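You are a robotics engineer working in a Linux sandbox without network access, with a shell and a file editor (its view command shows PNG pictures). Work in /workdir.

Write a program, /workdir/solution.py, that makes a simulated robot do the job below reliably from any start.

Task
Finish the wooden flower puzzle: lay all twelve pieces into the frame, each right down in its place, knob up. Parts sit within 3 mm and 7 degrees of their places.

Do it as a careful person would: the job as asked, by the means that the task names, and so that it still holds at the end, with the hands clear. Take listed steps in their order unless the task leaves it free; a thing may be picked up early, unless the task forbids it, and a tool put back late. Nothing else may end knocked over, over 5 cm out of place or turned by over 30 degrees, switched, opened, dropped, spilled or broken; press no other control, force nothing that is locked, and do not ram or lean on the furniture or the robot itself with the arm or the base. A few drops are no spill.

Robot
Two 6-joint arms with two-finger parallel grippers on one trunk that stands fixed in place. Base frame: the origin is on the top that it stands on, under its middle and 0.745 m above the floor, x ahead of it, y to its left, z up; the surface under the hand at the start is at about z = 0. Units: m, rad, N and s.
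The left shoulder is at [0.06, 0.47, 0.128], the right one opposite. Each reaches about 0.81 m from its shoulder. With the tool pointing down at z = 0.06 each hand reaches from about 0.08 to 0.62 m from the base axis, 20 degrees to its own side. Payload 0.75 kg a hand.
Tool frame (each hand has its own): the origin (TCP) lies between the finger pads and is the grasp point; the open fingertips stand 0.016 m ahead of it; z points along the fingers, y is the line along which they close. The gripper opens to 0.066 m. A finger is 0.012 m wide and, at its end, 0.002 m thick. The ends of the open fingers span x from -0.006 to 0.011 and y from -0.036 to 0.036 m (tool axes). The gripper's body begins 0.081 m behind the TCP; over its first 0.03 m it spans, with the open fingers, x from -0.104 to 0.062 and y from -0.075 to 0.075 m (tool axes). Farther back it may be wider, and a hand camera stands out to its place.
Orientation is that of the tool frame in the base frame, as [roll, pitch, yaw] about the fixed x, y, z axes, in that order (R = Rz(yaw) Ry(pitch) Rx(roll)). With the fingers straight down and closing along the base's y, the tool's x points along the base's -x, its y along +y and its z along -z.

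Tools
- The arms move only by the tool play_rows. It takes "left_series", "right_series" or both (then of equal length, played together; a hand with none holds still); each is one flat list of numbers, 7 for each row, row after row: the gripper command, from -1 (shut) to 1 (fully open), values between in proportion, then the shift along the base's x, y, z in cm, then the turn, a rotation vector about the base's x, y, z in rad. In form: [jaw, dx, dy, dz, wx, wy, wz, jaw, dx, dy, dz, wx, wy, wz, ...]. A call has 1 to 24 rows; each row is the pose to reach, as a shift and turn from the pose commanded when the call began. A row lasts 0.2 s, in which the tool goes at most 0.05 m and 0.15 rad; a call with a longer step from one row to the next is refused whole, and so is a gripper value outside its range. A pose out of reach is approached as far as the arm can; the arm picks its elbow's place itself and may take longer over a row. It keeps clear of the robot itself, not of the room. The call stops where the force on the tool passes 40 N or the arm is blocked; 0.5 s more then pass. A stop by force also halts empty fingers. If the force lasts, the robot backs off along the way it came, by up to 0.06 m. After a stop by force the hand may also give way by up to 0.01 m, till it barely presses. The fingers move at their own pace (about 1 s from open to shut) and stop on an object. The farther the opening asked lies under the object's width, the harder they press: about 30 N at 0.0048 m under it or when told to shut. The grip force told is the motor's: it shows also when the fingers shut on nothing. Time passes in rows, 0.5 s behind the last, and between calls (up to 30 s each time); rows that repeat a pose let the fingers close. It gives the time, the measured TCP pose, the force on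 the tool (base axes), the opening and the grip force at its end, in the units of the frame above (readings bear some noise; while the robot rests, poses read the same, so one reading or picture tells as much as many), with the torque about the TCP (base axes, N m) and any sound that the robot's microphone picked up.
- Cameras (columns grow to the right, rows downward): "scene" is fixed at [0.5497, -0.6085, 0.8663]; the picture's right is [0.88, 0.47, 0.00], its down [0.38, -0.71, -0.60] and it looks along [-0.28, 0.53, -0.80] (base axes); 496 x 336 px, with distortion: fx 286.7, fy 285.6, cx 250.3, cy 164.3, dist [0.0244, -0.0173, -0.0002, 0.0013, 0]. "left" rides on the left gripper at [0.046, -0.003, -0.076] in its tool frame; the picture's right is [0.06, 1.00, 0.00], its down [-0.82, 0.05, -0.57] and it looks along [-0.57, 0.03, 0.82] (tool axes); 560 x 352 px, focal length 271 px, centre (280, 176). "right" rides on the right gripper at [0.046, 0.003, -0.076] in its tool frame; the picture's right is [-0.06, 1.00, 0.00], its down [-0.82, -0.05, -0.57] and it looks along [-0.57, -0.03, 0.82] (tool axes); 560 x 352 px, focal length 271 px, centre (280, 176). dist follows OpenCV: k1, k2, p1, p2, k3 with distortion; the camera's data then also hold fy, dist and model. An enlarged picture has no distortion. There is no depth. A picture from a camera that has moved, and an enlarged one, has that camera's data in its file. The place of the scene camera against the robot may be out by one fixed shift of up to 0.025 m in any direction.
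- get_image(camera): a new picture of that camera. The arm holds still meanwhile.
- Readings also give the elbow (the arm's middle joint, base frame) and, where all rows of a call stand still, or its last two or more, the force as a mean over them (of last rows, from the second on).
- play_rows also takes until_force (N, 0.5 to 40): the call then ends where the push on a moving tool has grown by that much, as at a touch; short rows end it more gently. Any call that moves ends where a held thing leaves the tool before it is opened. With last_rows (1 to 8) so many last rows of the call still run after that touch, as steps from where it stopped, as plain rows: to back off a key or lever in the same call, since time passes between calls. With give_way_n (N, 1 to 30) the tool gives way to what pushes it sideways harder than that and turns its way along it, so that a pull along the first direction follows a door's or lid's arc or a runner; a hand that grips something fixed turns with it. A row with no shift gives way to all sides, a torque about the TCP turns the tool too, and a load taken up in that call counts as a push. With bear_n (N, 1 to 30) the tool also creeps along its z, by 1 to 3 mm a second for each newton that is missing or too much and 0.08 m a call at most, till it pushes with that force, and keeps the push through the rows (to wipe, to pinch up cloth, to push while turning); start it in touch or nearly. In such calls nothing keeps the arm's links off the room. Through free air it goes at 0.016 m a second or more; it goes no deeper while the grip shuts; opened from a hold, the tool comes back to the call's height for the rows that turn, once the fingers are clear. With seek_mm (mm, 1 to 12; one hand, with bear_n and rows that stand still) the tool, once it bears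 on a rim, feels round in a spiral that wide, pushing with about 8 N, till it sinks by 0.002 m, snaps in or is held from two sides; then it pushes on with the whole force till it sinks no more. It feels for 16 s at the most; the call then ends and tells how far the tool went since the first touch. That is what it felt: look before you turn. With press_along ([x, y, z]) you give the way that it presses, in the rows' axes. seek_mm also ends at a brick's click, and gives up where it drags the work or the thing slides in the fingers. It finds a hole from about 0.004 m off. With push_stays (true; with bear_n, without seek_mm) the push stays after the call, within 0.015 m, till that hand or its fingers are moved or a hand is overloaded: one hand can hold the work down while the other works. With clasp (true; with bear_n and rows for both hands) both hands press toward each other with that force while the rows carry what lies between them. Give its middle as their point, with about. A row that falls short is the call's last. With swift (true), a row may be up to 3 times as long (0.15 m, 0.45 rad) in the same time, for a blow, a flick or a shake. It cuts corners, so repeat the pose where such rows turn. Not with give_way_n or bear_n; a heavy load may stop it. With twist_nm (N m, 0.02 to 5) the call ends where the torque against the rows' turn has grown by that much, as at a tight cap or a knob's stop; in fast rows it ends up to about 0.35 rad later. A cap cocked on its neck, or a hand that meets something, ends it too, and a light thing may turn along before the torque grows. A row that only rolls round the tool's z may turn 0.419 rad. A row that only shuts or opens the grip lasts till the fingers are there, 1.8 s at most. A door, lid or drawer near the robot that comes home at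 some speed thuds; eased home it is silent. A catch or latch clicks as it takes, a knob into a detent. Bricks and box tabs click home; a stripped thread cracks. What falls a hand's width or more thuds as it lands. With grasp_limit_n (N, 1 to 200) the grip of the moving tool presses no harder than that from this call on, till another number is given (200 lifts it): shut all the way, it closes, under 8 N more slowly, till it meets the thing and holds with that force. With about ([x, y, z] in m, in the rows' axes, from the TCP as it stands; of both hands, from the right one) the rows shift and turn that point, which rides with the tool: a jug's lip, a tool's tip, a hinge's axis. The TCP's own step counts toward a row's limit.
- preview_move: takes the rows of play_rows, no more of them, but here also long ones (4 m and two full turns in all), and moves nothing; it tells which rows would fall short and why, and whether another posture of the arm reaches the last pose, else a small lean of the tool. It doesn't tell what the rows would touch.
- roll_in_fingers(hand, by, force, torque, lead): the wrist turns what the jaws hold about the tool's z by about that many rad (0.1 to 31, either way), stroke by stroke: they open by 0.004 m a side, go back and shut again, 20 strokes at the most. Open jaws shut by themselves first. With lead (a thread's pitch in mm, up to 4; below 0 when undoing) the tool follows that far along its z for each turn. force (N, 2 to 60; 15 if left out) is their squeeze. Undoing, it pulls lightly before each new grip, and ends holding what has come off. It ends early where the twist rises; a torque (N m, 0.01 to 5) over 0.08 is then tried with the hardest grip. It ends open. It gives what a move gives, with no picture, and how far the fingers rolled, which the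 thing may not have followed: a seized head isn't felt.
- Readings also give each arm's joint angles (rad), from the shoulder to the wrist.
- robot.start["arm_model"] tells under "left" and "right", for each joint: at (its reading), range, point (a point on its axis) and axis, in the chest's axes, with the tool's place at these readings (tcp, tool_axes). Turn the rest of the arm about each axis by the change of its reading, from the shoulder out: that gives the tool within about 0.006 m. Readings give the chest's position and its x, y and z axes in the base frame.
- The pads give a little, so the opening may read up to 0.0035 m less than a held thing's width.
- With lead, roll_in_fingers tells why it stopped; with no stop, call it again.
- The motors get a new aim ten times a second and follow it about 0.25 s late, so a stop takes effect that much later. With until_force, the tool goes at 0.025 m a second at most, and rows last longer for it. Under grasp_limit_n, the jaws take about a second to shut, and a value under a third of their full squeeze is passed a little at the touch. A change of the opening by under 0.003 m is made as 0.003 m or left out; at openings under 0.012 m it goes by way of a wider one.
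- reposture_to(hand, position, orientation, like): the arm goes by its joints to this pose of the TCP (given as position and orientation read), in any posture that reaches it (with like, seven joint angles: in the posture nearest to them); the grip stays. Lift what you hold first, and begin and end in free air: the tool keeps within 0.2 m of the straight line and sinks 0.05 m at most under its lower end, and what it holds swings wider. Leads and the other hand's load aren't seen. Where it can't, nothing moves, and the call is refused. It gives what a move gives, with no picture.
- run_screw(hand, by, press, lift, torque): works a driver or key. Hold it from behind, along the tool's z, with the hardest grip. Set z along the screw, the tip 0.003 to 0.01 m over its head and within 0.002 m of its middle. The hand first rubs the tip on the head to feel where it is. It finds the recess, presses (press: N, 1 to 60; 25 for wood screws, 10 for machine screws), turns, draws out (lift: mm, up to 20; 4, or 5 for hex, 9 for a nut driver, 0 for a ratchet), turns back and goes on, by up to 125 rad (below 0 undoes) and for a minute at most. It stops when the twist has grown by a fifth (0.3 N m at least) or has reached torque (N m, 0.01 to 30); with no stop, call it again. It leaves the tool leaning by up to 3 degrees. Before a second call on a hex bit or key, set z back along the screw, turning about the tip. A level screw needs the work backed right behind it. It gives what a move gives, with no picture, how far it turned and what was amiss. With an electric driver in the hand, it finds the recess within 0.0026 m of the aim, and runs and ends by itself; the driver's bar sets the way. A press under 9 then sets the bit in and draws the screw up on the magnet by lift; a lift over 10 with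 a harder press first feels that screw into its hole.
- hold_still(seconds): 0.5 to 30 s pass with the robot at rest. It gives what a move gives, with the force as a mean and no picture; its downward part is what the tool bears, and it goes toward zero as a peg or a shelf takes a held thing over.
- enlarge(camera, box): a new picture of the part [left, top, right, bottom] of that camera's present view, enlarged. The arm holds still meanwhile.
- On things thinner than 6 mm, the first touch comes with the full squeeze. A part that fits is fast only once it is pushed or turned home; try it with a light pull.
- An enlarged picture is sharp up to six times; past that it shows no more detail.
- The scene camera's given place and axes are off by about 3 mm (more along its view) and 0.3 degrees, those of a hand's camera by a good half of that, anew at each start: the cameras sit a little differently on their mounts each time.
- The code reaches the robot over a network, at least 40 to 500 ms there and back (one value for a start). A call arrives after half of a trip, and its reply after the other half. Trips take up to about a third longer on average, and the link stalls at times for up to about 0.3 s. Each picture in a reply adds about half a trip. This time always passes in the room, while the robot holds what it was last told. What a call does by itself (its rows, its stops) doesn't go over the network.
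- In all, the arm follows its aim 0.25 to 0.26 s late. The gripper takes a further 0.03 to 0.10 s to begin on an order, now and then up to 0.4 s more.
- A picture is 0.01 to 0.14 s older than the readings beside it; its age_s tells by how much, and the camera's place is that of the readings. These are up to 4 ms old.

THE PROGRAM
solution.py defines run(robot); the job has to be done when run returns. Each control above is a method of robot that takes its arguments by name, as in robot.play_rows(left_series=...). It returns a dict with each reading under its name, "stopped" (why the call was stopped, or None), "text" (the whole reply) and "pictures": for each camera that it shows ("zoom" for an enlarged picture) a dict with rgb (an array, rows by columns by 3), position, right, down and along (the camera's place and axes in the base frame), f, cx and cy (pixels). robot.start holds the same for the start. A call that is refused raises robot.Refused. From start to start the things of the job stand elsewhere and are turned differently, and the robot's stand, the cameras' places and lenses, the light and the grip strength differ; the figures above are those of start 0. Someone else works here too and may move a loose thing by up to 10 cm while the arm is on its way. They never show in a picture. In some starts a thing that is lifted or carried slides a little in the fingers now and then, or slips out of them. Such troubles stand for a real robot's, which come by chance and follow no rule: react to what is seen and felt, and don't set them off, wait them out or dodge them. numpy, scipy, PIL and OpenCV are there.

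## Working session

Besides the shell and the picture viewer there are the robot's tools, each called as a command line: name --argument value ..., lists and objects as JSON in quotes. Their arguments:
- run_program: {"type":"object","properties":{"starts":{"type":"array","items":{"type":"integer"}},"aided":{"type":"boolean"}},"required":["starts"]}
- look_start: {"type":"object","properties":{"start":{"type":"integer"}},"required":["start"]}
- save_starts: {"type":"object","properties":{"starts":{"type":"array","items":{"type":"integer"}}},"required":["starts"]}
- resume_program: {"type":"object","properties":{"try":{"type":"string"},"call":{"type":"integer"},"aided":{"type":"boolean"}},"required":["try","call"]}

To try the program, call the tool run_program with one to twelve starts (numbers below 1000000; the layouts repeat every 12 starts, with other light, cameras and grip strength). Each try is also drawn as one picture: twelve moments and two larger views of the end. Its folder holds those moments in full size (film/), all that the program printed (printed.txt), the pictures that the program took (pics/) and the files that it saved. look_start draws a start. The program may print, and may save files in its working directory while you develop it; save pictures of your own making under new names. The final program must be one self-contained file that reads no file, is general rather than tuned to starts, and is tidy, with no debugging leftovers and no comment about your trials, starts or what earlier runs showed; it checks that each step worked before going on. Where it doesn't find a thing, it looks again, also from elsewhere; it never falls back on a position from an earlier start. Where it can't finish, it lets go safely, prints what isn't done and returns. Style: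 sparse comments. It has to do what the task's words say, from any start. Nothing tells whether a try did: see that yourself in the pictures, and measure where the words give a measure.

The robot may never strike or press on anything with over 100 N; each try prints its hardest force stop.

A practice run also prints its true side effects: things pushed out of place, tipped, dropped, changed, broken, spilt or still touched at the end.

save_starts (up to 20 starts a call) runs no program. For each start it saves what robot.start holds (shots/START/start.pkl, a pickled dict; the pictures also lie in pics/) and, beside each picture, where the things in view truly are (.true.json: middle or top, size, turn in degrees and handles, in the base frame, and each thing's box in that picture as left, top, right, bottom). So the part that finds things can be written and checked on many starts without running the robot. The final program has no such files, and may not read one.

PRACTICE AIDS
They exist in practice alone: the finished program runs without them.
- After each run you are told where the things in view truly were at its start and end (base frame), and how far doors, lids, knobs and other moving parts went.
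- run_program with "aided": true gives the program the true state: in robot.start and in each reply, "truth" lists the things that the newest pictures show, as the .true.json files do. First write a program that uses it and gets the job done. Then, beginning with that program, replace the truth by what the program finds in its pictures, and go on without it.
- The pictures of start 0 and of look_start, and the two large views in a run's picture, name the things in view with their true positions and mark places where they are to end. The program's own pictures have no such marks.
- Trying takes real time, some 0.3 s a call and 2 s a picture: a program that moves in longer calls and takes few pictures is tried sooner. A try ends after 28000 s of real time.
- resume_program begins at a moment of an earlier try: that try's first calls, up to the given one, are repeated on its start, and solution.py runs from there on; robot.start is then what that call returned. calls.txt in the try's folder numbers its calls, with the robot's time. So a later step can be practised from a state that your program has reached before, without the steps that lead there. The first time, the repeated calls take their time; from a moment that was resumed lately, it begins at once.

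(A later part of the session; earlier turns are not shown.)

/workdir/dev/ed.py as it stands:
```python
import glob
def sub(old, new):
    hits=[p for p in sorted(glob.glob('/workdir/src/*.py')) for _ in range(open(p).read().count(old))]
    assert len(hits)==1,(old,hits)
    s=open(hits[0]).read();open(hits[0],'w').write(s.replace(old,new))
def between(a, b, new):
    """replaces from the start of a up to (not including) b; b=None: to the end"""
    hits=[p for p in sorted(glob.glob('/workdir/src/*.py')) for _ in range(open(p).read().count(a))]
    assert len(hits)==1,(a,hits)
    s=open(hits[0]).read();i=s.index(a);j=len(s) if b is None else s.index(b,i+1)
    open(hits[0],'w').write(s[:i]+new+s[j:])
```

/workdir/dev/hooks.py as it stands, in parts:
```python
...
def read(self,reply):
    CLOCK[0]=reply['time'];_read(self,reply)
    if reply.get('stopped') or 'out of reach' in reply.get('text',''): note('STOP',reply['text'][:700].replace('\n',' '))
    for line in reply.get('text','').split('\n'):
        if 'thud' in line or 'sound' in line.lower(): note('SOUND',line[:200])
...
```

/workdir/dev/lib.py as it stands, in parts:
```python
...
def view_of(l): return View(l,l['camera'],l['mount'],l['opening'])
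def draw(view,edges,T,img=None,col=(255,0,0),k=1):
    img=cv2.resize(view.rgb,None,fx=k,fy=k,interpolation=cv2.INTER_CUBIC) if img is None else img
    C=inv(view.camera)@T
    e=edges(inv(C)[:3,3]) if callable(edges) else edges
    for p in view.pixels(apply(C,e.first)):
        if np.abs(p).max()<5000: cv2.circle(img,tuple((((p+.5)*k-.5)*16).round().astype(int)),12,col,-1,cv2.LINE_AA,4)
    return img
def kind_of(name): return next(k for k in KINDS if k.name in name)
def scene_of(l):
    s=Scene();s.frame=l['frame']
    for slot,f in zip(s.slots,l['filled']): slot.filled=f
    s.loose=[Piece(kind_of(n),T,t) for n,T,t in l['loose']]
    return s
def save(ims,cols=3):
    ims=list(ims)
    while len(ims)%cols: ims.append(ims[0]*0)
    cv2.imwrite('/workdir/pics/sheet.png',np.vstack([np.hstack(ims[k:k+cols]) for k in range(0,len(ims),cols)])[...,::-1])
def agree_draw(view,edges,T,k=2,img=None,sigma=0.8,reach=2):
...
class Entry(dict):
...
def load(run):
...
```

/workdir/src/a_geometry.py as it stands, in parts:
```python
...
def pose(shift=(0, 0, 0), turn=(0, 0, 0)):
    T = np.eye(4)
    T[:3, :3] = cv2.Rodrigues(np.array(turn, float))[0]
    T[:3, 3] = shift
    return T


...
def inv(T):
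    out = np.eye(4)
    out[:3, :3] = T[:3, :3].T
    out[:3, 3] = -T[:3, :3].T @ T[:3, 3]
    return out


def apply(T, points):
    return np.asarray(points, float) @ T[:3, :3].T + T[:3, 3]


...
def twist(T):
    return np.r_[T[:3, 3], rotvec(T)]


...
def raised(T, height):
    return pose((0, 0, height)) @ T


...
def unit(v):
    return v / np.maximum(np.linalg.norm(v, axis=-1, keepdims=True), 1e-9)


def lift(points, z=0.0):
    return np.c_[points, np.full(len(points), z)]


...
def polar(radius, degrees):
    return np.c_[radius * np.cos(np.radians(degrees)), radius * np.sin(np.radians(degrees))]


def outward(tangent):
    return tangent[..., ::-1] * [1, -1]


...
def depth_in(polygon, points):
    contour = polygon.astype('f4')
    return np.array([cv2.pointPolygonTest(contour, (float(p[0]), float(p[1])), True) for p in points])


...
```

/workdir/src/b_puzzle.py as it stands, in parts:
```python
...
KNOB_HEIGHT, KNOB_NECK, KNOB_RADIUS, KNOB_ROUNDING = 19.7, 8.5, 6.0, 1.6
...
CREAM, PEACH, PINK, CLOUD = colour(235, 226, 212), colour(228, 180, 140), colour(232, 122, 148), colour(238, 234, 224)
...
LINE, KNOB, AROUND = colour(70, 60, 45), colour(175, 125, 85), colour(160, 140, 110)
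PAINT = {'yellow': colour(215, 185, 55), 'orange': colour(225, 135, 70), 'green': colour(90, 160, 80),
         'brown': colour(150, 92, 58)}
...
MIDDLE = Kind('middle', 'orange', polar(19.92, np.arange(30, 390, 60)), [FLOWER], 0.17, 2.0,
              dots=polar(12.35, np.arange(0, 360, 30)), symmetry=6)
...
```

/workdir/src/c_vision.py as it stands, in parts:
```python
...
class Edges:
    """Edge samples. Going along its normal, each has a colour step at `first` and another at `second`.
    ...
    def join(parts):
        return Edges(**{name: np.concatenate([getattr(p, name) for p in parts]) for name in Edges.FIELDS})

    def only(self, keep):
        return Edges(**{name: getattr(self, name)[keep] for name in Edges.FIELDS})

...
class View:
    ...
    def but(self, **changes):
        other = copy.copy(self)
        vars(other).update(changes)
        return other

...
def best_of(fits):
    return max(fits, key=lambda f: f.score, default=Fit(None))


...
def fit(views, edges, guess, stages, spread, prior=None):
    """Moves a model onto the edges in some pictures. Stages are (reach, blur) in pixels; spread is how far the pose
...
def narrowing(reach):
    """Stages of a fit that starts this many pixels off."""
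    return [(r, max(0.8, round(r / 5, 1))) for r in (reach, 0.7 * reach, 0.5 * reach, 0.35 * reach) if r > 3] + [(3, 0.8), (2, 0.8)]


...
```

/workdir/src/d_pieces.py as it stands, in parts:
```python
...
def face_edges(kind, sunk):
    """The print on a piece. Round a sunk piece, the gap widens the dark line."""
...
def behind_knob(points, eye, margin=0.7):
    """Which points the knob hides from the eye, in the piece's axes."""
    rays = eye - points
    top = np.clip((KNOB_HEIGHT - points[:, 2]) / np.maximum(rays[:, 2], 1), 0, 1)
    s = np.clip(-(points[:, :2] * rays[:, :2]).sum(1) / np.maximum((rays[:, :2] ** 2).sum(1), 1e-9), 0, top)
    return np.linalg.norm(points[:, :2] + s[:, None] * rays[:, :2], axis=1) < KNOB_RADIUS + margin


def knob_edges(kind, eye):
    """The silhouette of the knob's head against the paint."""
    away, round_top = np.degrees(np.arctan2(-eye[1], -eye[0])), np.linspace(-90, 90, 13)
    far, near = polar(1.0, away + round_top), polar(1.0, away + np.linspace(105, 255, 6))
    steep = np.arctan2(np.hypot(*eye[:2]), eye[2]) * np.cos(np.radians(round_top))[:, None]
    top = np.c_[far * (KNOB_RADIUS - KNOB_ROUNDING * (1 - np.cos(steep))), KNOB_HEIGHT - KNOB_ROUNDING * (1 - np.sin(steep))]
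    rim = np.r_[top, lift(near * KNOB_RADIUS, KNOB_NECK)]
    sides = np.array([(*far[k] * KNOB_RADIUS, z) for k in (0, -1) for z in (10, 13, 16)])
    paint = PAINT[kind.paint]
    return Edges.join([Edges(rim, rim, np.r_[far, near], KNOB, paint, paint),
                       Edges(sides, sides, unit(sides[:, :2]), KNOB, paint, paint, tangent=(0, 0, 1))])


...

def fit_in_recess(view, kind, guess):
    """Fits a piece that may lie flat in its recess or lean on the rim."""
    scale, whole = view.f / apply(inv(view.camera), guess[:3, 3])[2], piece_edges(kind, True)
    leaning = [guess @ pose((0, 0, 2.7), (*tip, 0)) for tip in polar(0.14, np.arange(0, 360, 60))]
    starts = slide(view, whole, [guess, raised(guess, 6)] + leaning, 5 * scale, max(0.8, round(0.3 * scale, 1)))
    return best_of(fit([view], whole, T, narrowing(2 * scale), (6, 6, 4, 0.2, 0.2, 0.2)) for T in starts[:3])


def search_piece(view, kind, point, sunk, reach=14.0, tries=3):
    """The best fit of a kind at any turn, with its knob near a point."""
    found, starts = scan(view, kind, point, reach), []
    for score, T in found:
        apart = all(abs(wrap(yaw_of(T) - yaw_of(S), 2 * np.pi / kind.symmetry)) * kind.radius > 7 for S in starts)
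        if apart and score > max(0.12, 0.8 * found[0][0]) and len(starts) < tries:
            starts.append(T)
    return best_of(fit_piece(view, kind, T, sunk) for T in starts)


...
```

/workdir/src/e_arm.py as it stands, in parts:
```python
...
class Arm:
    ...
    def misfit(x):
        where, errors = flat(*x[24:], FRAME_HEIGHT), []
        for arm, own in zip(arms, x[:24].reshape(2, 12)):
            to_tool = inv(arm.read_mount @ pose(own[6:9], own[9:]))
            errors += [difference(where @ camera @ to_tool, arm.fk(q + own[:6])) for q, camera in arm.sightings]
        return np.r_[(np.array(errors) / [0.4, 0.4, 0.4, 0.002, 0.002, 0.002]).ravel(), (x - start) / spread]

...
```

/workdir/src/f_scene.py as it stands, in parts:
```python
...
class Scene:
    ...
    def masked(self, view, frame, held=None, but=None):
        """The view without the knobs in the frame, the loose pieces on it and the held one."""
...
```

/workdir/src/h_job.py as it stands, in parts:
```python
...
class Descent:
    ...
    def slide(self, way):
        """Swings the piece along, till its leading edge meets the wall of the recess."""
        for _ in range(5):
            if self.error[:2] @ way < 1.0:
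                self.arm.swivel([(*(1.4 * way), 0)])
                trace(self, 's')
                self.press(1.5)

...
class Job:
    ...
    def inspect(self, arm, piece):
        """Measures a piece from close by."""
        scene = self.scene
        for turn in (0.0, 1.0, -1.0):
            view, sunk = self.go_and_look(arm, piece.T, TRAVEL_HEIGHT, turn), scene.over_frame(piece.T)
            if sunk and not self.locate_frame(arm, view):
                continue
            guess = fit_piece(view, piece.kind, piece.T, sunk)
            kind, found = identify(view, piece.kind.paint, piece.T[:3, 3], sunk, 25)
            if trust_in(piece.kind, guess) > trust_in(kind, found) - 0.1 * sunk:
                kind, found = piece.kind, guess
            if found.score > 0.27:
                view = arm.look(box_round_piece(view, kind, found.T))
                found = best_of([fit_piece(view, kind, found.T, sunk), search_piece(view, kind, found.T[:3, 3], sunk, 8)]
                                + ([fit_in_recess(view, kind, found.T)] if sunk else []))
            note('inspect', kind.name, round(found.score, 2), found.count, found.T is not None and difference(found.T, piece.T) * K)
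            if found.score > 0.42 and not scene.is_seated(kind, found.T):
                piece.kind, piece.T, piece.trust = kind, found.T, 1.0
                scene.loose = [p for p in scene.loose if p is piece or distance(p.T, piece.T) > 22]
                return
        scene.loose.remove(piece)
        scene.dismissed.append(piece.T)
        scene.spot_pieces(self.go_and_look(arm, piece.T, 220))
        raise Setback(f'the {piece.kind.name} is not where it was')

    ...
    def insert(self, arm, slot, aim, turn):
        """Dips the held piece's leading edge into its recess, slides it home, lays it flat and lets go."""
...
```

View /workdir/pics/sheet.png

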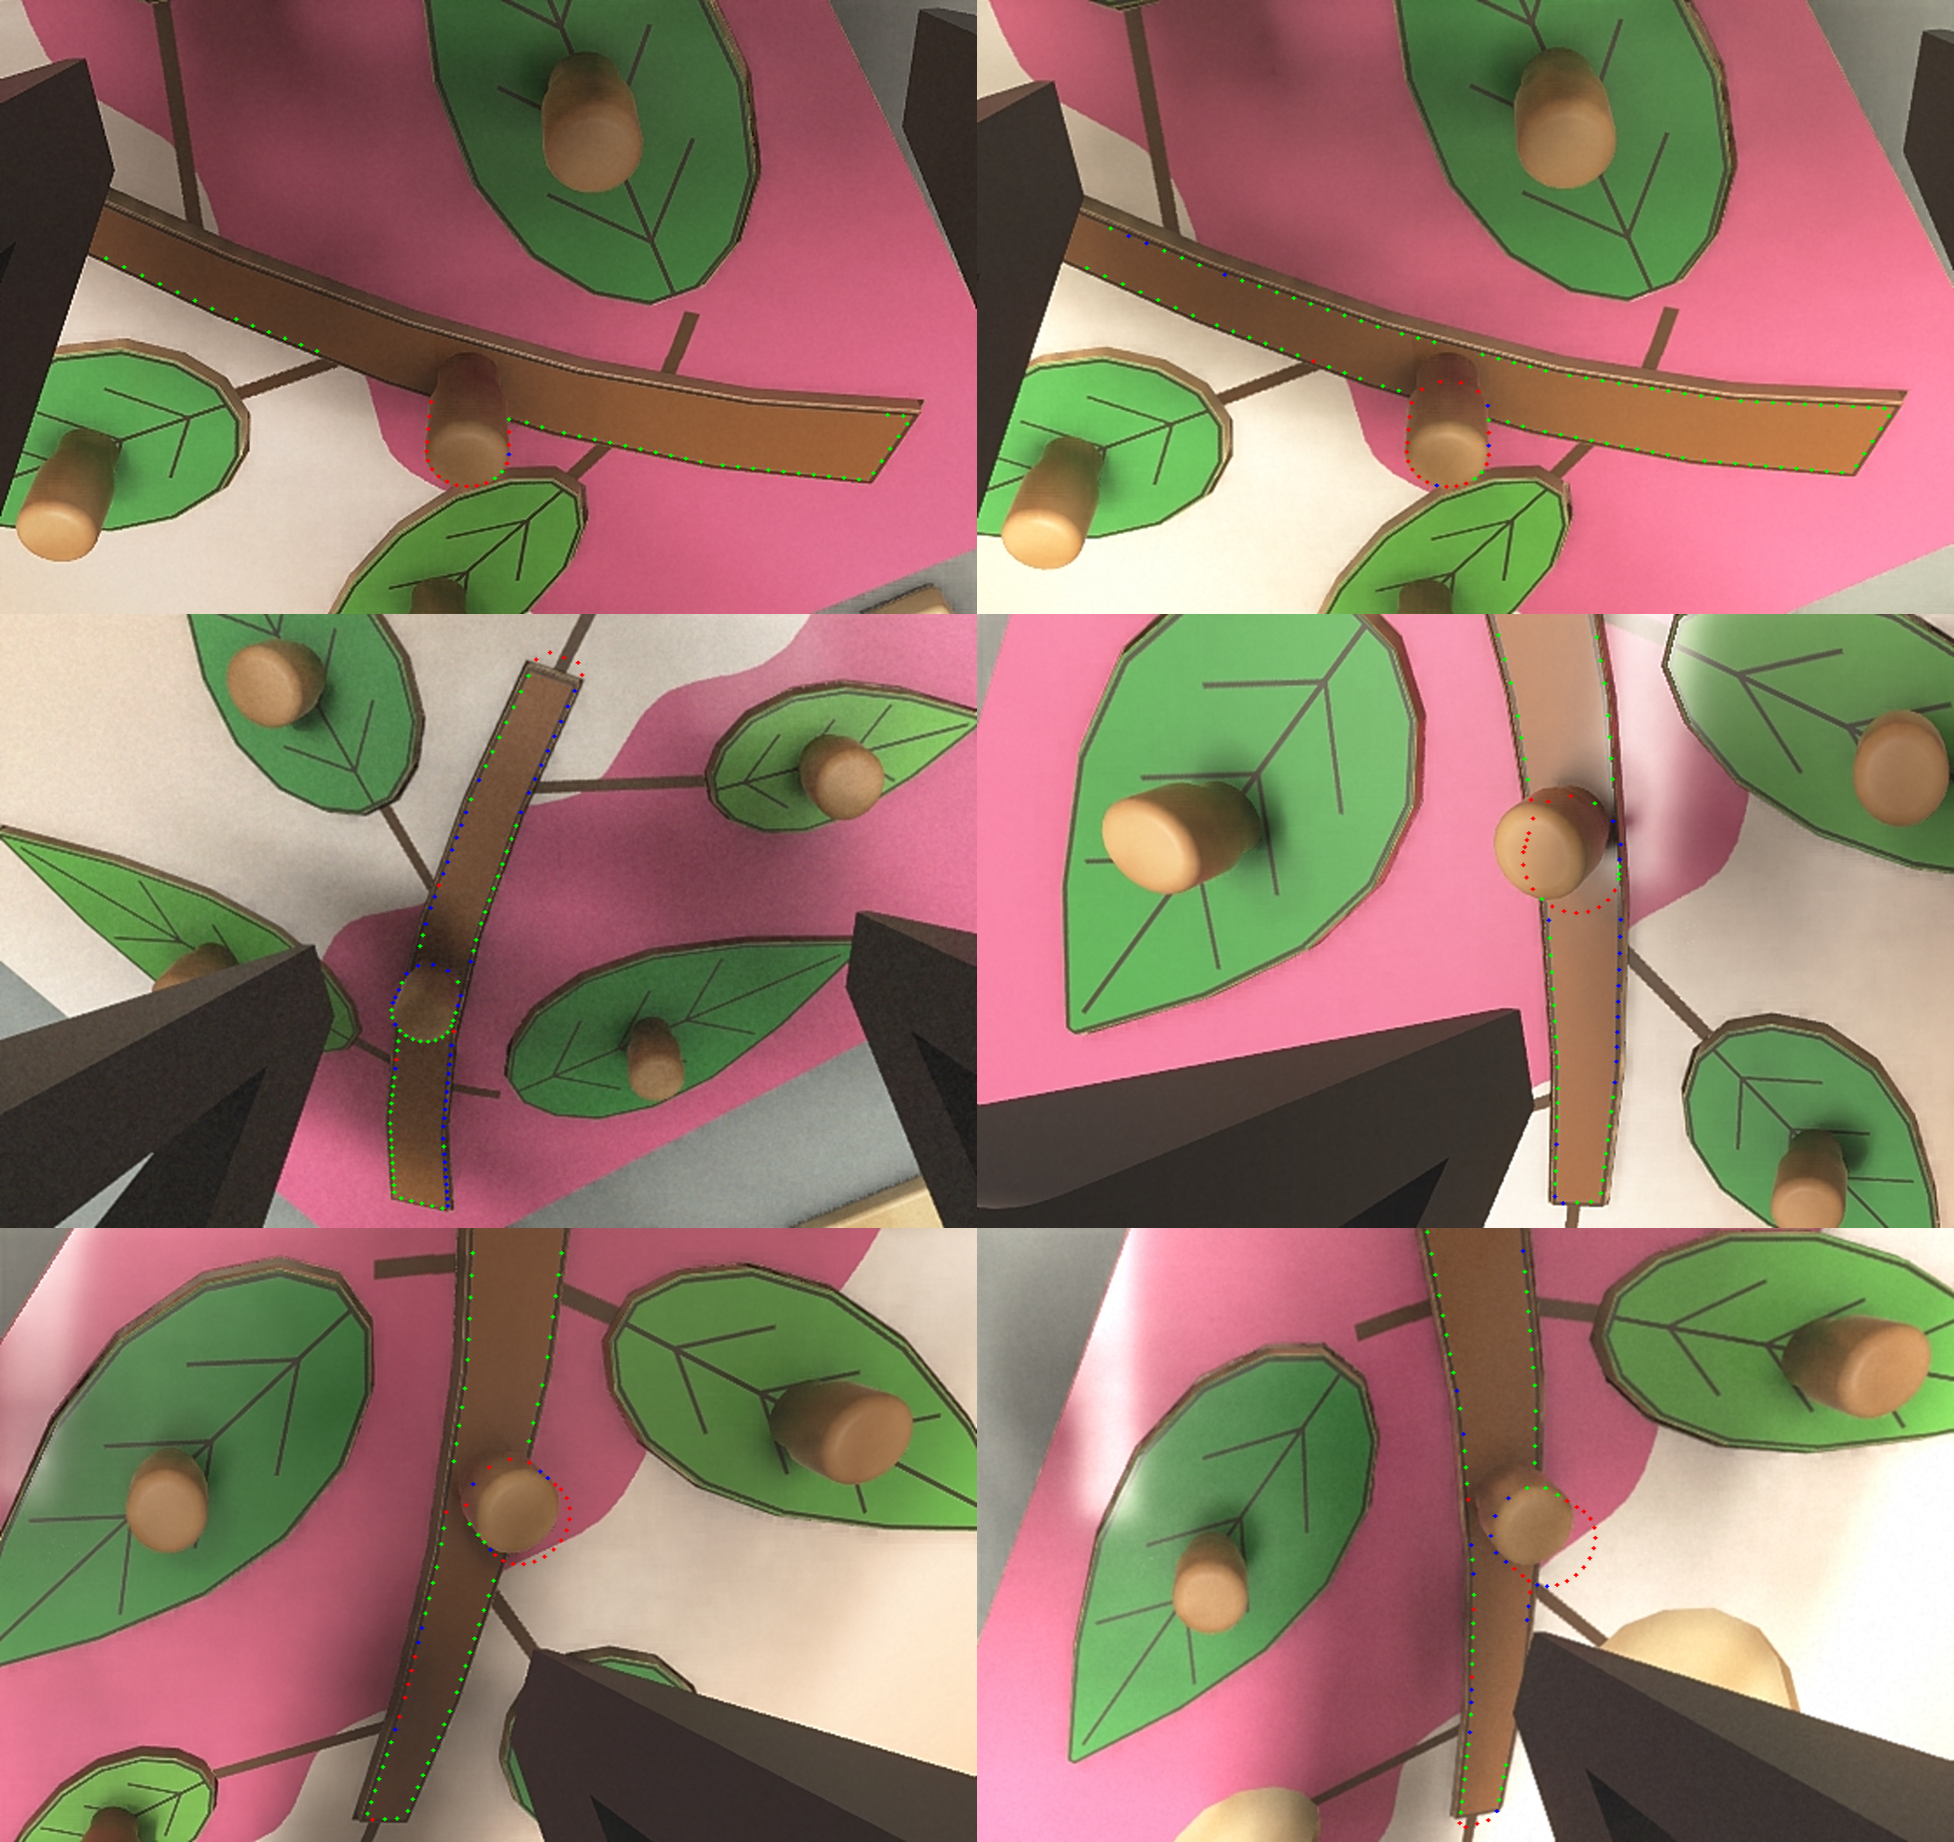

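```bash
cd /workdir; python - <<'EOF'
import sys;sys.path.insert(0,'dev')
from ed import *
between('def knob_edges(kind, eye):','TINT = ','''def knob_edges(kind, eye, beyond):
    """The silhouette of the knob's head against the paint, and against the colour beyond the piece."""
    away, round_top = np.degrees(np.arctan2(-eye[1], -eye[0])), np.linspace(-90, 90, 13)
    far, near = polar(1.0, away + round_top), polar(1.0, away + np.linspace(105, 255, 6))
    steep = np.arctan2(np.hypot(*eye[:2]), eye[2]) * np.cos(np.radians(round_top))[:, None]
    top = np.c_[far * (KNOB_RADIUS - KNOB_ROUNDING * (1 - np.cos(steep))), KNOB_HEIGHT - KNOB_ROUNDING * (1 - np.sin(steep))]
    sides = np.array([(*far[k] * KNOB_RADIUS, z) for k in (0, -1) for z in (10, 13, 16)])
    points, normals = np.r_[top, lift(near * KNOB_RADIUS, KNOB_NECK), sides], np.r_[far, near, unit(sides[:, :2])]
    tangents = np.r_[lift(-outward(normals[:-len(sides)])), np.tile((0, 0, 1), (len(sides), 1))]
    behind = eye + (points - eye) * eye[2] / np.maximum(eye[2] - points[:, 2:], 1)
    ground = np.where(depth_in(kind.line, behind)[:, None] > 0, PAINT[kind.paint], beyond)
    return Edges(points, points, normals, KNOB, ground, ground, tangent=tangents)


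@cache
def piece_edges(kind, sunk=False, knob=True):
    face = face_edges(kind, sunk)
    beyond = (PINK + CREAM) / 2 if sunk and kind is not MIDDLE else PAINT[kind.paint]

    def model(eye):
        visible = face.only(~behind_knob(face.first, eye))
        return Edges.join([visible, knob_edges(kind, eye, beyond)]) if knob else visible
    return model


''')
between('def fit_in_recess(','def search_piece(','''def fit_in_recess(views, kind, guess):
    """Fits a piece that may lie flat in its recess or lean on the rim."""
    view, whole = views[-1], piece_edges(kind, True)
    scale = view.f / apply(inv(view.camera), guess[:3, 3])[2]
    leaning = [guess @ pose((0, 0, 2.7), (*tip, 0)) for tip in polar(0.14, np.arange(0, 360, 60))]
    starts = slide(view, whole, [guess, raised(guess, 6)] + leaning, 5 * scale, max(0.8, round(0.3 * scale, 1)))[:3]
    lying = fit(views, whole, guess, narrowing(2 * scale), (2, 2, 0.02, 1e-3, 1e-3, 0.05))
    spread = (6, 6, 4, 0.2, 0.2, 0.2)
    best = best_of([fit(views, whole, lying.T, narrowing(3), spread)] + [fit(views, whole, T, narrowing(2 * scale), spread) for T in starts])
    best.lying = lying
    return best


''')
sub("fit_in_recess(view, kind, found.T)","fit_in_recess([view], kind, found.T)")
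EOF
cat > dev/evchecks.py <<'EOF'
import sys;sys.path.insert(0,'dev')
from lib import *
D=pickle.load(open(sys.argv[1],'rb'))
from collections import defaultdict
res=defaultdict(list);hist={}
for run,i,s,l,t in D:
    if len(sys.argv)>2 and not any(w in t['name'] for w in sys.argv[2].split(',')): continue
    l=Entry(l);sc=scene_of(l);slot=sc.slots[s];sc.loose=[]
    v=sc.masked(view_of(l),sc.frame,but=slot);v=v.but(camera=inv(sc.frame)@v.camera)
    h=hist.get((run,s));vs=(h[1] if h and i-h[0]<7 else [])+[v];hist[run,s]=(i,vs)
    seated=t['centre'][2]<0.0275 and t['tilt']<1
    for views in ([v],vs)[:1+(len(vs)>1)]:
        f=fit_in_recess(views,slot.kind,slot.filled)
        m=slot.misfit(f.T) if f.T is not None else 9
        off=twist(inv(slot.place)@f.T)*K if f.T is not None else np.zeros(6)
        res[slot.kind.name,seated,len(views)>1].append((f.score,m,off[2],f.score-f.lying.score))
        if seated!=(m<1) or not seated or f.score<0.4: print(run,i,s,len(views),'seated' if seated else 'OUT',t['centre'][2],t['tilt'],round(f.score,2),'lying',round(f.lying.score,2),f.count,round(m,2),off.round(1))
for k,r in sorted(res.items()):
    r=np.array(r);print(k,len(r),'score',r[:,0].mean().round(2),r[:,0].min().round(2),'misfit',np.median(r[:,1]).round(2),r[:,1].max().round(2),'z',np.median(r[:,2]).round(2),'gain',np.percentile(r[:,3],[0,50,100]))
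EOF
time python dev/evchecks.py dev/checks.pkl
```

```text
025_start10 85 4 1 OUT 0.032 0 0.48 lying 0.27 81 2.78 [-2.4  4.   5.5 -5.1  7.2 95.5]
025_start10 87 4 1 OUT 0.032 0 0.57 lying 0.38 68 2.82 [-2.4  4.   5.7  9.1  7.7 97.7]
025_start10 87 4 2 OUT 0.032 0 0.35 lying 0.11 153 2.64 [-2.3  4.1  5.4  4.8  6.2 92.8]
025_start10 89 4 1 OUT 0.032 0 0.63 lying 0.31 76 2.95 [-2.6  3.9  6.4  0.2  0.5 95.5]
025_start10 89 4 3 OUT 0.032 0 0.51 lying 0.08 225 2.78 [-2.4  4.   5.6  0.9  7.6 95.3]
025_start10 91 4 1 OUT 0.032 0 0.21 lying 0.13 117 6.98 [   0.2    1.     3.5 -134.3  137.4  -16.1]
025_start10 91 4 4 OUT 0.032 0 0.24 lying 0.07 352 2.21 [-1.9  4.3  4.7 14.9  1.2 84.9]
025_start10 105 4 1 seated 0.027 0 0.49 lying 0.4 84 2.41 [ -1.5   1.1   3.1 -21.2  25.5   0.3]
025_start10 202 10 1 OUT 0.03 11 0.68 lying 0.14 84 3.35 [   0.7   -0.4    3.4 -174.   -79.  -104.2]
025_start10 205 10 1 OUT 0.03 11 0.74 lying 0.25 91 3.36 [   0.8   -0.4    3.5 -174.   -77.2 -102.7]
025_start10 205 10 2 OUT 0.03 11 0.67 lying 0.11 175 3.33 [   0.8   -0.4    3.4 -174.1  -78.1 -103.2]
025_start10 278 4 1 seated 0.027 0 0.75 lying 0.54 115 1.6 [ -1.    2.5  -2.9 -15.2   9.7   9.3]
025_start10 282 4 1 seated 0.027 0 0.48 lying 0.39 88 3.69 [ -1.8   1.4   5.  -27.2  37.7  -5.2]
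025_start10 289 4 1 seated 0.027 0 0.63 lying 0.54 87 1.16 [-1.3  0.3  2.3  5.7  3.3  6.2]
025_start10 289 4 4 seated 0.027 0 0.37 lying 0.36 371 0.2 [ -0.2   0.3   0.1 -11.4   2.1   3.4]
025_start2 35 0 1 seated 0.027 0 0.39 lying 0.32 118 0.51 [ 0.6 -0.4  0.9  1.3 -4.   7.9]
025_start2 189 3 1 seated 0.027 0 0.56 lying 0.28 89 1.15 [ 0.9 -0.1  2.3  7.1  9.6  1.3]
025_start2 192 3 2 seated 0.027 0 0.39 lying 0.28 175 0.64 [  0.4  -0.3   1.  -11.6  15.8  -4.9]
025_start2 193 4 1 seated 0.027 0 0.45 lying 0.35 118 6.23 [  7.4  -0.6  10.4 -26.9 -44.9 -12.5]
025_start2 196 4 2 seated 0.027 0 0.37 lying 0.21 205 4.42 [  5.   -0.5   8.1  80.1 -30.2  -8.7]
025_start3 785 4 1 seated 0.027 0 0.47 lying 0.05 78 4.94 [   1.2    0.2    3.2    0.8 -116.9   12.2]
025_start3 801 5 1 seated 0.027 0 0.65 lying 0.47 85 1.98 [-4.6 -1.2  0.3 -7.  12.4 13.2]
025_start3 803 5 1 seated 0.027 0 0.57 lying 0.4 86 2.04 [-4.8 -1.2  0.7  3.  -2.  17.8]
025_start3 803 5 2 seated 0.027 0 0.44 lying 0.33 170 2.01 [ -4.7  -1.3   0.  -13.1  14.7  13.7]
025_start3 814 5 1 seated 0.027 0 0.65 lying 0.49 85 1.01 [ -2.3   0.6   0.5  -3.2   9.  -20.3]
025_start3 816 5 1 seated 0.027 0 0.6 lying 0.39 88 1.1 [ -2.6   0.6   0.8   2.   -1.5 -17. ]
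025_start3 816 5 2 seated 0.027 0 0.49 lying 0.42 172 1.02 [ -2.4   0.5   0.4  -4.6   4.6 -18.9]
025_start3 829 5 1 seated 0.027 0 0.64 lying 0.48 79 1.55 [-3.5  1.3  0.5  5.3 -1.9 17.1]
025_start3 832 5 1 seated 0.027 0 0.56 lying 0.39 78 1.57 [-3.5  1.5  0.6  0.3 -3.  13.7]
025_start3 832 5 2 seated 0.027 0 0.49 lying 0.4 158 1.52 [-3.4  1.4  0.4  5.4 -4.3 18.6]
025_start3 834 5 1 seated 0.027 0 0.81 lying 0.63 82 1.52 [-3.5  1.1  0.5  4.2  2.3 14.9]
025_start3 834 5 3 seated 0.027 0 0.47 lying 0.42 239 1.45 [-3.2  1.4  0.1  9.2 -5.8 17.4]
025_start3 1002 2 1 seated 0.027 0 0.36 lying 0.31 113 0.29 [0.4 0.1 0.5 5.3 0.9 7.6]
025_start3 1004 2 2 seated 0.027 0 0.29 lying 0.27 232 0.3 [ 0.3 -0.7 -0.4 -2.7  5.8  6.3]
025_start3 1008 2 3 seated 0.027 0 0.37 lying 0.35 349 0.44 [ 0.3 -0.3  0.7  4.  -7.5  5.4]
025_start4 1411 4 1 OUT 0.03 25 0.52 lying 0.06 83 2.43 [-1.   1.9  4.6 -7.5  9.1 19.3]
025_start4 1413 4 1 OUT 0.03 25 0.73 lying 0.07 91 5.08 [  -0.9    1.7    0.6 -459.1   34.1   38. ]
025_start4 1413 4 2 OUT 0.03 25 0.41 lying 0.06 172 3.89 [  -1.4    1.7    3.2 -302.6   -1.4   25.4]
025_start4 1415 4 1 OUT 0.03 25 0.77 lying 0.05 109 4.58 [  -0.9    1.3    2.  -438.4    5.8   21.7]
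025_start4 1415 4 3 OUT 0.03 25 0.69 lying 0.05 284 4.58 [  -0.9    1.3    2.  -440.7    6.3   21.8]
025_start4 1426 4 1 seated 0.027 0 0.52 lying 0.51 83 1.13 [-0.9  0.9  1.6 -6.7 11.5 -1.4]
025_start4 1447 4 1 seated 0.027 0 0.57 lying 0.55 90 3.51 [ -0.9  -0.1   2.7 -83.2  50.1  15.7]
025_start4 1568 8 1 OUT 0.03 11 0.7 lying 0.27 91 3.41 [ -1.3   1.    3.9 170.1 102.2  11.8]
025_start4 1570 8 1 OUT 0.03 11 0.7 lying 0.26 91 3.55 [ -0.5   1.3   4.2 171.4 102.7  12.5]
025_start4 1570 8 2 OUT 0.03 11 0.41 lying 0.12 182 3.56 [ -0.5   1.3   4.2 172.  102.8  12.6]
025_start4 1572 8 1 OUT 0.03 11 0.7 lying 0.18 85 3.55 [ -1.2   1.    4.3 168.7  98.8  12.2]
025_start4 1572 8 3 OUT 0.03 11 0.47 lying 0.09 267 3.44 [ -1.2   0.9   4.  166.9 100.3  12.4]
025_start4 1574 8 1 OUT 0.03 11 0.75 lying 0.15 91 3.54 [ -1.8   1.    4.2 171.4  95.7  12.5]
025_start4 1574 8 4 OUT 0.03 11 0.37 lying 0.07 358 3.45 [ -1.2   0.9   4.  166.  100.4  12.4]
025_start4 1576 8 1 OUT 0.03 11 0.72 lying 0.23 91 3.43 [ -1.1   0.7   3.9 170.8 101.5  12.4]
025_start4 1576 8 5 OUT 0.03 11 0.36 lying 0.07 449 3.47 [ -1.2   0.9   4.1 165.9 101.   12.8]
025_start4 1592 7 3 seated 0.027 0 0.29 lying 0.27 272 0.46 [-1.  -0.5 -0.2 -2.  -8.7 -0.6]
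025_start4 1594 7 4 seated 0.027 0 0.33 lying 0.33 363 0.33 [-0.8 -0.1  0.1 -2.2  3.4 -1. ]
025_start4 1628 7 3 seated 0.027 0 0.4 lying 0.4 272 0.27 [ 0.7  0.   0.1 -3.1 -1.5 -0.1]
025_start4 1630 7 4 seated 0.027 0 0.4 lying 0.4 363 0.27 [ 0.6  0.1 -0.1 -3.4  0.9 -0.7]
025_start4 1646 7 3 seated 0.027 0 0.32 lying 0.3 272 0.21 [  0.5  -0.    0.2 -10.7   5.3   5.2]
025_start4 1648 7 4 seated 0.027 0 0.33 lying 0.27 363 0.27 [ 0.3  0.2  0.5  1.4  6.7 -3.7]
025_start5 63 4 1 seated 0.027 0 0.67 lying 0.02 92 1.71 [-0.6 -0.8  2.4  7.5 19.6  6.3]
025_start5 79 4 1 OUT 0.029 11 0.67 lying 0.25 117 3.26 [  -1.1    1.1    0.2 -203.6   49.1   13.4]
025_start5 81 4 1 OUT 0.029 11 0.77 lying 0.12 115 3.51 [  -1.7    1.1    2.2 -190.2   32.2    4.2]
025_start5 81 4 2 OUT 0.029 11 0.54 lying 0.09 233 1.44 [  -2.1    1.4   -0.4 -179.4    7.5   -1.8]
025_start5 95 4 1 seated 0.027 0 0.5 lying 0.42 84 2.59 [ -1.3   1.    3.4 -19.4  27.7  -2.4]
025_start5 204 9 1 OUT 0.031 12 0.66 lying 0.2 84 4.15 [   2.7   -1.2    4.4  -47.3 -210.7  -21.4]
025_start5 208 9 1 OUT 0.031 12 0.72 lying 0.12 91 4.06 [   2.8   -0.4    4.2  -49.  -209.7  -20.2]
025_start5 208 9 2 OUT 0.031 12 0.37 lying 0.11 174 3.81 [   2.9   -0.6    3.5  -71.  -217.1  -20.4]
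025_start5 274 3 1 seated 0.027 0 0.64 lying 0.38 90 1.23 [  1.3   0.3   2.5   0.1  -7.9 -18.3]
025_start5 285 4 1 seated 0.027 0 0.74 lying 0.48 115 1.84 [ -0.7   2.9  -3.  -19.4  16.6   7.6]
025_start9 956 2 1 seated 0.027 0 0.39 lying 0.27 115 0.45 [ 0.5 -0.2  1.  -1.2  0.2  4.2]
('broad leaf', True, False) 13 score 0.58 0.36 misfit 0.39 0.5 z 0.78 gain [0.02 0.12 0.28]
('broad leaf', True, True) 2 score 0.33 0.29 misfit 0.37 0.44 z 0.13 gain [0.02 0.02 0.03]
('large leaf', True, False) 14 score 0.56 0.39 misfit 0.44 0.59 z 0.8 gain [0.01 0.1  0.2 ]
('large leaf', True, True) 3 score 0.45 0.42 misfit 0.57 0.57 z 0.97 gain [0.14 0.16 0.18]
('long leaf', True, False) 12 score 0.61 0.41 misfit 0.32 0.97 z 0.31 gain [0.02 0.05 0.29]
('middle', True, False) 13 score 0.6 0.49 misfit 0.44 0.61 z 0.23 gain [0.   0.04 0.14]
('middle', True, True) 3 score 0.56 0.54 misfit 0.41 0.42 z 0.16 gain [0.01 0.02 0.03]
('petal', False, False) 9 score 0.71 0.66 misfit 3.54 4.15 z 4.15 gain [0.42 0.49 0.61]
('petal', False, True) 6 score 0.44 0.36 misfit 3.46 3.81 z 4.03 gain [0.26 0.3  0.56]
('petal', True, False) 172 score 0.69 0.53 misfit 0.24 2.04 z 0.37 gain [0.01 0.09 0.31]
('petal', True, True) 29 score 0.47 0.29 misfit 0.27 2.01 z 0.21 gain [-0.    0.05  0.22]
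('small leaf', True, False) 15 score 0.55 0.41 misfit 0.6 1.23 z 1.2 gain [0.01 0.13 0.28]
('small leaf', True, True) 4 score 0.44 0.39 misfit 0.49 0.9 z 0.86 gain [0.11 0.12 0.3 ]
('stalk', False, False) 9 score 0.59 0.21 misfit 3.26 6.98 z 3.51 gain [0.07 0.42 0.72]
('stalk', False, True) 6 score 0.46 0.24 misfit 2.71 4.58 z 3.99 gain [0.17 0.39 0.64]
('stalk', True, False) 25 score 0.55 0.45 misfit 0.87 6.23 z 0.57 gain [0.   0.05 0.64]
('stalk', True, True) 11 score 0.47 0.37 misfit 0.46 4.42 z 0.57 gain [0.01 0.14 0.47]
real	1m18.517s
user	1m23.527s
sys	0m2.942s
```

```bash
cd /workdir; python - <<'EOF'
import re,glob,numpy as np
for run in sorted(glob.glob('runs/02[0-5]*')):
    try: lines=open(run+'/notes.txt').read().split('\n')
    except: continue
    for k,l in enumerate(lines):
        m=re.match(r'\[(\d+) (\d+)s\] held (\S+) (\d+) change \[(.*?)\]',l)
        if m:
            v=np.array(m[5].split(),float)
            if np.abs(v[:3]).max()>2.6 or np.abs(v[3:]).max()>70 or float(m[3])<0.45: print(run[5:],l[:150])
        if 'SOUND' in l or 'STOP' in l: print(run[5:],l[:250])
EOF
grep -l -i "slip\|left the" runs/*/calls.txt runs/*/printed.txt | head; head -5 runs/025_start9/calls.txt | cut -c1-200
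```

```text
023_start0 [75 467s] held 0.52 54 change [   0.8   -0.6    1.  -111.6  -60.5  -37.9] knob [3.4 0.8 7.3] axis [56.5 11.8]
023_start1 [30 145s] held 0.48 75 change [  0.7   1.2  -8.7  -6.4   5.8 -30.1] knob [ 4.1 -0.  18.1] axis [2.3 4.1]
023_start1 [32 152s] held 0.44 76 change [-0.  -0.  -0.   1.3  0.1  0.1] knob [ 4.1 -0.  18.1] axis [1.2 4.8]
023_start1 [35 189s] held 0.49 76 change [  0.3   1.2  -0.2  88.2 -33.7   9.9] knob [ 4.1 -0.1 18.3] axis [-92.2  17.6]
024_start1 [35 179s] held 0.31 58 change [ 0.3  1.1  4.3 76.5  6.2  7.3] knob [2.8 0.3 3.6] axis [-47.1  45.8]
024_start1 [51 293s] held 0.4 62 change [  0.5   0.1   2.   79.5 -13.1  -0.3] knob [2.3 0.8 5. ] axis [-54.8  69.4]
024_start1 [64 362s] held 0.57 62 change [  0.6   0.2  -0.4 -16.8 -78.4 -12.2] knob [ 1.1 -0.4  6.7] axis [-195.9  -23.7]
024_start1 [69 392s] held 0.43 62 change [-0.2 -0.1  0.4  4.3 -3.2 -7.5] knob [ 0.9 -0.   6. ] axis [-200.1    6.8]
024_start1 [81 459s] held 0.41 63 change [ -0.4  -0.3   0.  -25.6   2.3  -1.3] knob [ 0.1 -0.4  5.9] axis [-212.8  -39.7]
024_start1 [87 488s] held 0.39 60 change [ -0.3  -0.    0.    2.9   1.7 -11.7] knob [-0.1 -0.   5.2] axis [-259.     8.7]
025_start10 [69 388s] held 0.44 30 change [  0.9   0.2   0.  -53.8  35.5 -18.2] knob [3.6 0.7 7.4] axis [187.3   6.5]
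025_start10 [71 394s] held 0.41 27 change [-0.1 -0.1  1.4 16.7  6.  17.9] knob [3.6 0.9 6. ] axis [175.9  20. ]
025_start10 [80 470s] held 0.38 39 change [  1.4   0.4  -0.7 -20.2  53.5  -1.6] knob [2.8 2.2 9.6] axis [-2.9 56.4]
025_start2 [30 172s] held 0.49 55 change [  0.7  -1.2  -3.6  11.5 -11.2 -17.2] knob [ 0.5 -0.9 10.8] axis [ -1.9 -18.8]
025_start3 [87 544s] held 0.43 43 change [-0.5 -1.   0.7 15.4 34.5 32.5] knob [ 2.1 -1.1  7.7] axis [320.2  -3. ]
025_start3 [178 1073s] held 0.43 42 change [-0.  -0.9  1.2 38.5 23.3  4.5] knob [ 1.1 -1.2  6.5] axis [310.5 -22.6]
025_start3 [243 1434s] held 0.42 41 change [ 0.1 -1.   1.4 19.3 23.7 10.9] knob [ 1.1 -1.1  6.5] axis [311.  -10.1]
025_start3 [256 1512s] held 0.43 40 change [ 0.4 -1.2  1.3 24.4 23.5 -5.1] knob [ 0.8 -1.3  5.4] axis [332.2 -15.7]
025_start3 [295 1732s] held 0.4 43 change [-0.3 -0.8  1.2 27.3 31.2 -2.3] knob [ 1.9 -1.1  7.1] axis [305.  -14.9]
025_start3 [308 1807s] held 0.43 43 change [-0.4 -1.1  0.5 10.7 24.7 -2.8] knob [ 2.4 -1.2  7.1] axis [324.5   0.1]
025_start3 [321 1881s] held 0.4 43 change [-1.1 -0.7  1.3 29.9 39.  -6.5] knob [ 2.2 -1.2  6.9] axis [298.   -9.4]
025_start3 [360 2110s] held 0.44 43 change [-0.4 -0.9  0.7 29.  28.3  0.1] knob [ 1.9 -1.3  6.6] axis [317.2 -19.4]
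025_start3 [386 2262s] held 0.44 44 change [-0.6 -0.9  1.1 24.3 31.8  0.7] knob [ 2.1 -1.2  6.8] axis [318.5 -13.2]
025_start3 [399 2336s] held 0.43 42 change [-0.3 -1.   0.9 26.7 32.2  0.5] knob [ 1.7 -1.3  5.8] axis [317.4 -16. ]
025_start3 [412 2412s] held 0.43 44 change [-0.8 -0.9  0.9 12.9 27.2  0.9] knob [ 3.3 -1.2  7.7] axis [325.1  -8.7]
025_start3 [438 2565s] held 0.44 45 change [-0.5 -0.9  0.3 24.2 29.4 -0.2] knob [ 2.1 -1.2  8.4] axis [315.4 -12.7]
025_start3 [464 2715s] held 0.44 43 change [-0.7 -0.9  1.  30.6 31.5 -0.2] knob [ 1.8 -1.3  6.8] axis [315.1 -21. ]
025_start3 [477 2792s] held 0.44 43 change [-0.3 -1.   1.1 33.9 25.   0.5] knob [ 1.6 -1.4  6.7] axis [324.7 -28.8]
025_start3 [490 2866s] held 0.44 43 change [-0.7 -0.9  1.  34.9 29.6 -0.6] knob [ 1.4 -1.3  6.5] axis [318.6 -21.9]
025_start3 [503 2942s] held 0.43 43 change [-0.1 -1.1  1.1 28.1 28.3 -0.6] knob [ 1.7 -1.3  6.2] axis [318.9 -23.7]
025_start3 [516 3019s] held 0.41 44 change [-0.5 -1.   0.6 31.  37.6 -1.2] knob [ 1.6 -1.3  9. ] axis [305.2 -24.5]
025_start3 [529 3094s] held 0.43 44 change [-0.5 -1.   0.3 17.5 29.9  3.8] knob [ 2.  -1.2  7.6] axis [320.1 -12.7]
025_start3 [542 3170s] held 0.43 44 change [-0.6 -1.   1.  25.  37.2  0.1] knob [ 2.6 -1.3  7.1] axis [311.2 -19. ]
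025_start3 [555 3246s] held 0.44 41 change [-0.6 -0.9  0.8 26.4 34.8 -0.6] knob [ 2.7 -1.2  7.1] axis [314.3 -11.4]
025_start3 [568 3321s] held 0.42 43 change [-0.7 -0.9  0.9 28.1 34.  -0.4] knob [ 1.9 -1.3  6.8] axis [315.7 -13.6]
025_start3 [581 3396s] held 0.42 48 change [ -0.8  -1.    0.9  17.7  37.4 -11.5] knob [ 3.1 -1.3  8.2] axis [311.6 -13.3]
025_start3 [594 3473s] held 0.44 43 change [ 0.1 -1.1  1.2 26.5 28.   0.1] knob [ 1.4 -1.3  6.9] axis [317.9 -21.8]
025_start3 [620 3624s] held 0.43 43 change [-0.3 -1.1  0.2 17.1 26.4  1.7] knob [ 1.5 -1.2  7.3] axis [323.8 -15.9]
025_start3 [659 3843s] held 0.43 51 change [-0.4 -1.1  0.6  8.6 17.2  3.1] knob [ 2.1 -1.2  7.8] axis [336.6  -7.4]
025_start3 [698 4068s] held 0.43 50 change [ 0.1 -1.1  1.2  6.4 32.6  2.4] knob [ 2.3 -1.2  6.3] axis [323.   -4.9]
025_start3 [711 4141s] held 0.44 49 change [-0.2 -1.1  0.5 -1.6  3.   3.2] knob [ 2.2 -1.1  6.6] axis [347.1   1. ]
025_start3 [737 4294s] held 0.42 41 change [ 0.3 -1.2  0.9 21.4 31.5  2.4] knob [ 1.1 -1.2  6.4] axis [325.5 -12.8]
025_start3 [758 4401s] STOP time: 4401.0 left_position: [0.2783, 0.4, 0.2233] left_orientation: [-3.094, -0.016, -3.089] left_wrist_force: [-0.7, 0.5, 0.3] left_ft_torque: [0.02, 0.02, 0.0] left_gripper_width: 0.066 left_grasp_force: 0.1 left_joint angles: [0.2
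025_start3 [758 4403s] STOP time: 4402.9 left_position: [0.2783, 0.4, 0.2233] left_orientation: [-3.094, -0.016, -3.089] left_wrist_force: [-1.0, 0.9, 0.0] left_ft_torque: [0.01, 0.0, -0.01] left_gripper_width: 0.066 left_grasp_force: 0.0 left_joint angles: [0.
025_start3 [865 4990s] held 0.64 29 change [-1.2 -1.5  5.1  3.1 95.5  1.7] knob [ 2.1 -1.5  3.4] axis [21.4  3. ]
025_start3 [867 4996s] held 0.49 22 change [-1.3 -0.6  4.2  4.7 24.7 -0.5] knob [ 3.1 -2.2 -0.9] axis [-3.3 -1.7]
025_start3 [870 5031s] held 0.67 29 change [   0.5    1.2   -2.2   40.3  -44.1 -147.4] knob [ 3.2 -1.4  1.4] axis [ 43.5 -38.6]
025_start3 [952 5398s] held 0.43 42 change [ -0.3  -1.5   1.6 -34.4  43.7  -0.9] knob [ 4.  -1.   6.5] axis [297.4  10. ]
025_start3 [978 5540s] held 0.44 40 change [  0.5  -1.1   1.1 -33.8  34.3  -1.3] knob [ 2.2 -1.   6.6] axis [308.  12.]
025_start4 [249 1685s] held 0.68 60 change [ 1.6  0.5 -2.7 13.3 13.1 -0.7] knob [ 4.  -1.5 10.6] axis [15.3 -0.2]
025_start4 [262 1781s] held 0.67 58 change [ 1.7  0.6 -2.9 18.  -0.7  8.6] knob [ 2.2 -1.5 10.8] axis [14.4 12.8]
025_start4 [1257 8859s] held 0.5 40 change [-0.1 -0.3 -0.3  0.6 75.4  4.5] knob [ 4.3 -1.9  6.1] axis [-83.  -44.3]
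025_start4 [1345 9422s] held 0.44 39 change [  0.1  -1.9   2.1 -35.3  55.2  14.1] knob [ 3.4 -1.6  6.4] axis [-64.3 -19.2]
025_start4 [1396 9692s] held 0.51 51 change [ -1.2   6.4 -14.   35.4 -45.    7.4] knob [ 7.6 -1.3 24.8] axis [ 80.9 -71.1]
025_start4 [1399 9694s] held 0.21 77 change [  10.3    1.4   -3.4   -7.2 -234.5   51.4] knob [ 8.8  6.2 28.2] axis [  74.9 -301. ]
025_start4 [1481 10152s] held 0.85 30 change [  0.2   0.3   0.4   2.9 -19.9 116.6] knob [ 2.5 -1.3  8.5] axis [ 0.1 21. ]
025_start4 [1600 10604s] held 0.91 28 change [ -0.2  -1.    2.7 -17.4   6.1  -0.3] knob [ 2.1 -0.8  5.4] axis [116.1  14.6]
025_start5 [192 1080s] held 0.59 36 change [ -1.4   0.3   3.3  32.  103.2  12.9] knob [4.3 0.1 3.9] axis [-95.3 -66.5]
025_start5 [195 1082s] held 0.71 36 change [  1.7  -0.4  -3.3 -40.3 -83.8 -13.7] knob [4.  0.3 7.3] axis [-24.4  -6.6]
025_start9 [96 594s] held 0.53 53 change [ -0.2  -2.8   1.  -12.   22.5   7.4] knob [ 5.9 -0.8  5.6] axis [-19.4 -17.9]
025_start9 [187 1176s] held 0.5 48 change [-0.1 -2.7  1.7  0.3 21.2  6.2] knob [ 5.1 -0.9  5. ] axis [-10.3 -21.1]
025_start9 [213 1346s] held 0.51 53 change [ -0.2  -2.8   1.2 -25.6  23.5   7.5] knob [ 5.6 -0.7  5.3] axis [-35.  -19.2]
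025_start9 [256 1633s] held 0.38 52 change [   1.2    0.     5.2   -2.8 -101.     1.6] knob [3.6 0.1 1.9] axis [140.   37.9]
025_start9 [259 1636s] held 0.59 56 change [-1.7 -0.  -5.  15.5 98.4 -3. ] knob [2.5 0.1 6.8] axis [236.3  53.9]
025_start9 [261 1644s] held 0.35 58 change [  1.2  -0.4   2.8   8.2 -13.4 -17. ] knob [4.1 0.7 4.3] axis [223.1  61.9]
025_start9 [607 3669s] held 0.72 33 change [  1.   -0.4   0.8  -8.6 -70.5 -13.6] knob [2.7 0.1 7.4] axis [-55.4  41.2]
025_start9 [685 4112s] held 0.71 33 change [  1.1  -0.3  -0.9  -4.8 -72.6 -16.8] knob [2.  0.  8.4] axis [-54.2  40.6]
1 2.7 s play_rows
2 5.0 s play_rows
3 8.6 s play_rows
4 8.8 s get_image
5 12.4 s play_rows
```

```bash
cd /workdir; grep -h STOP runs/025_start3/notes.txt | cut -c1-900 | head -1; grep -n -B6 -A3 STOP runs/025_start3/notes.txt | cut -c1-170 | head -24; cat > dev/v5.py <<'EOF'
import sys;sys.path.insert(0,'dev')
from lib import *
ims=[];cache_={}
for a in sys.argv[1:]:
    run,i=a.split(':');i=int(i)
    if run not in cache_: cache_={run:load(run)}
    L=cache_[run];l=L[i];kind=kind_of(l['load']);v=view_of(l)
    new=L[i+1]['held']
    print(a,l['tag'],kind.name,twist(inv(l['held'])@new)*K, l['opening'])
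    im=agree_draw(v,piece_edges(kind,knob=False),l['tool']@new,k=1.75)
    im=draw(v,piece_edges(kind,knob=False),l['tool']@l['held'],im,(255,255,255),1.75)
    ims.append(im)
save(ims,2)
EOF
python dev/v5.py 025_start3:864 025_start3:866 025_start4:1395 025_start4:1398 025_start9:255 025_start5:191
```

```text
[758 4401s] STOP time: 4401.0 left_position: [0.2783, 0.4, 0.2233] left_orientation: [-3.094, -0.016, -3.089] left_wrist_force: [-0.7, 0.5, 0.3] left_ft_torque: [0.02, 0.02, 0.0] left_gripper_width: 0.066 left_grasp_force: 0.1 left_joint angles: [0.267, -0.429, 0.0, 2.011, 0.051, 1.562, 0.319] left_elbow: [-0.0079, 0.4891, 0.4261] right_position: [0.1705, -0.3832, 0.0637] right_orientation: [-3.14, -0.271, -2.561] right_wrist_force: [7.8, 5.0, 8.3] right_ft_torque: [-0.07, 0.1, 0.15] right_gripper_width: 0.0104 right_grasp_force: 32.7 right_joint angles: [0.644, -0.363, 0.0, 2.55, 0.016, 1.225, 0.054] right_elbow: [0.0191, -0.5, 0.4299] right hand out of reach, approached as far as the arm can: row 2 (row 2:
848-[754 4381s] track 1 0.53 36 [ 0.1 -0.6 -0.8  0.1  0.3 -3.5]
849-[755 4385s] search 0.7 499
850-[756 4391s] held 0.52 41 change [-0.  -0.  -0.1  0.6 -6.  -1.5] knob [ 0.9 -1.4  6.4] axis [327.7 -25.1]
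851-[757 4391s] track 1 0.54 32 [ 0.  -0.7 -0.6  0.3  0.4 -3.4]
852-[758 4395s] search 0.7 488
853-[758 4395s] SETBACK the frame does not show under the piece
854:[758 4401s] STOP time: 4401.0 left_position: [0.2783, 0.4, 0.2233] left_orientation: [-3.094, -0.016, -3.089] left_wrist_force: [-0.7, 0.5, 0.3] left_ft_torque: [0.02
855:[758 4403s] STOP time: 4402.9 left_position: [0.2783, 0.4, 0.2233] left_orientation: [-3.094, -0.016, -3.089] left_wrist_force: [-1.0, 0.9, 0.0] left_ft_torque: [0.01
856-[760 4410s] inspect small leaf 0.44 91 [  1.    0.5  -0.5 -19.9 -13.8  -2.9]
857-[760 4410s] ===== small leaf 3 left 50.0 right False [315.   0.]
858-[761 4419s] pick 32 0.37 86 [-0.1  0.  -0.4 17.8  4.2  2.5] [ 0.3 -0.1  1.8 -0.2  4.9 -6.9]
025_start3:864 measure_held petal [-1.16 -1.49  5.07  3.12 95.5   1.65] 10.0
025_start3:866 measure_held petal [-1.26 -0.61  4.24  4.7  24.69 -0.45] 10.0
025_start4:1395 measure_held stalk [ -1.21   6.4  -13.98  35.43 -45.02   7.38] 10.1
025_start4:1398 measure_held stalk [0. 0. 0. 0. 0. 0.] 10.1
025_start9:255 measure_held broad leaf [   1.16    0.03    5.19   -2.76 -101.04    1.61] 10.4
025_start5:191 measure_held middle [ -1.42   0.28   3.34  31.99 103.17  12.91] 10.6
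```

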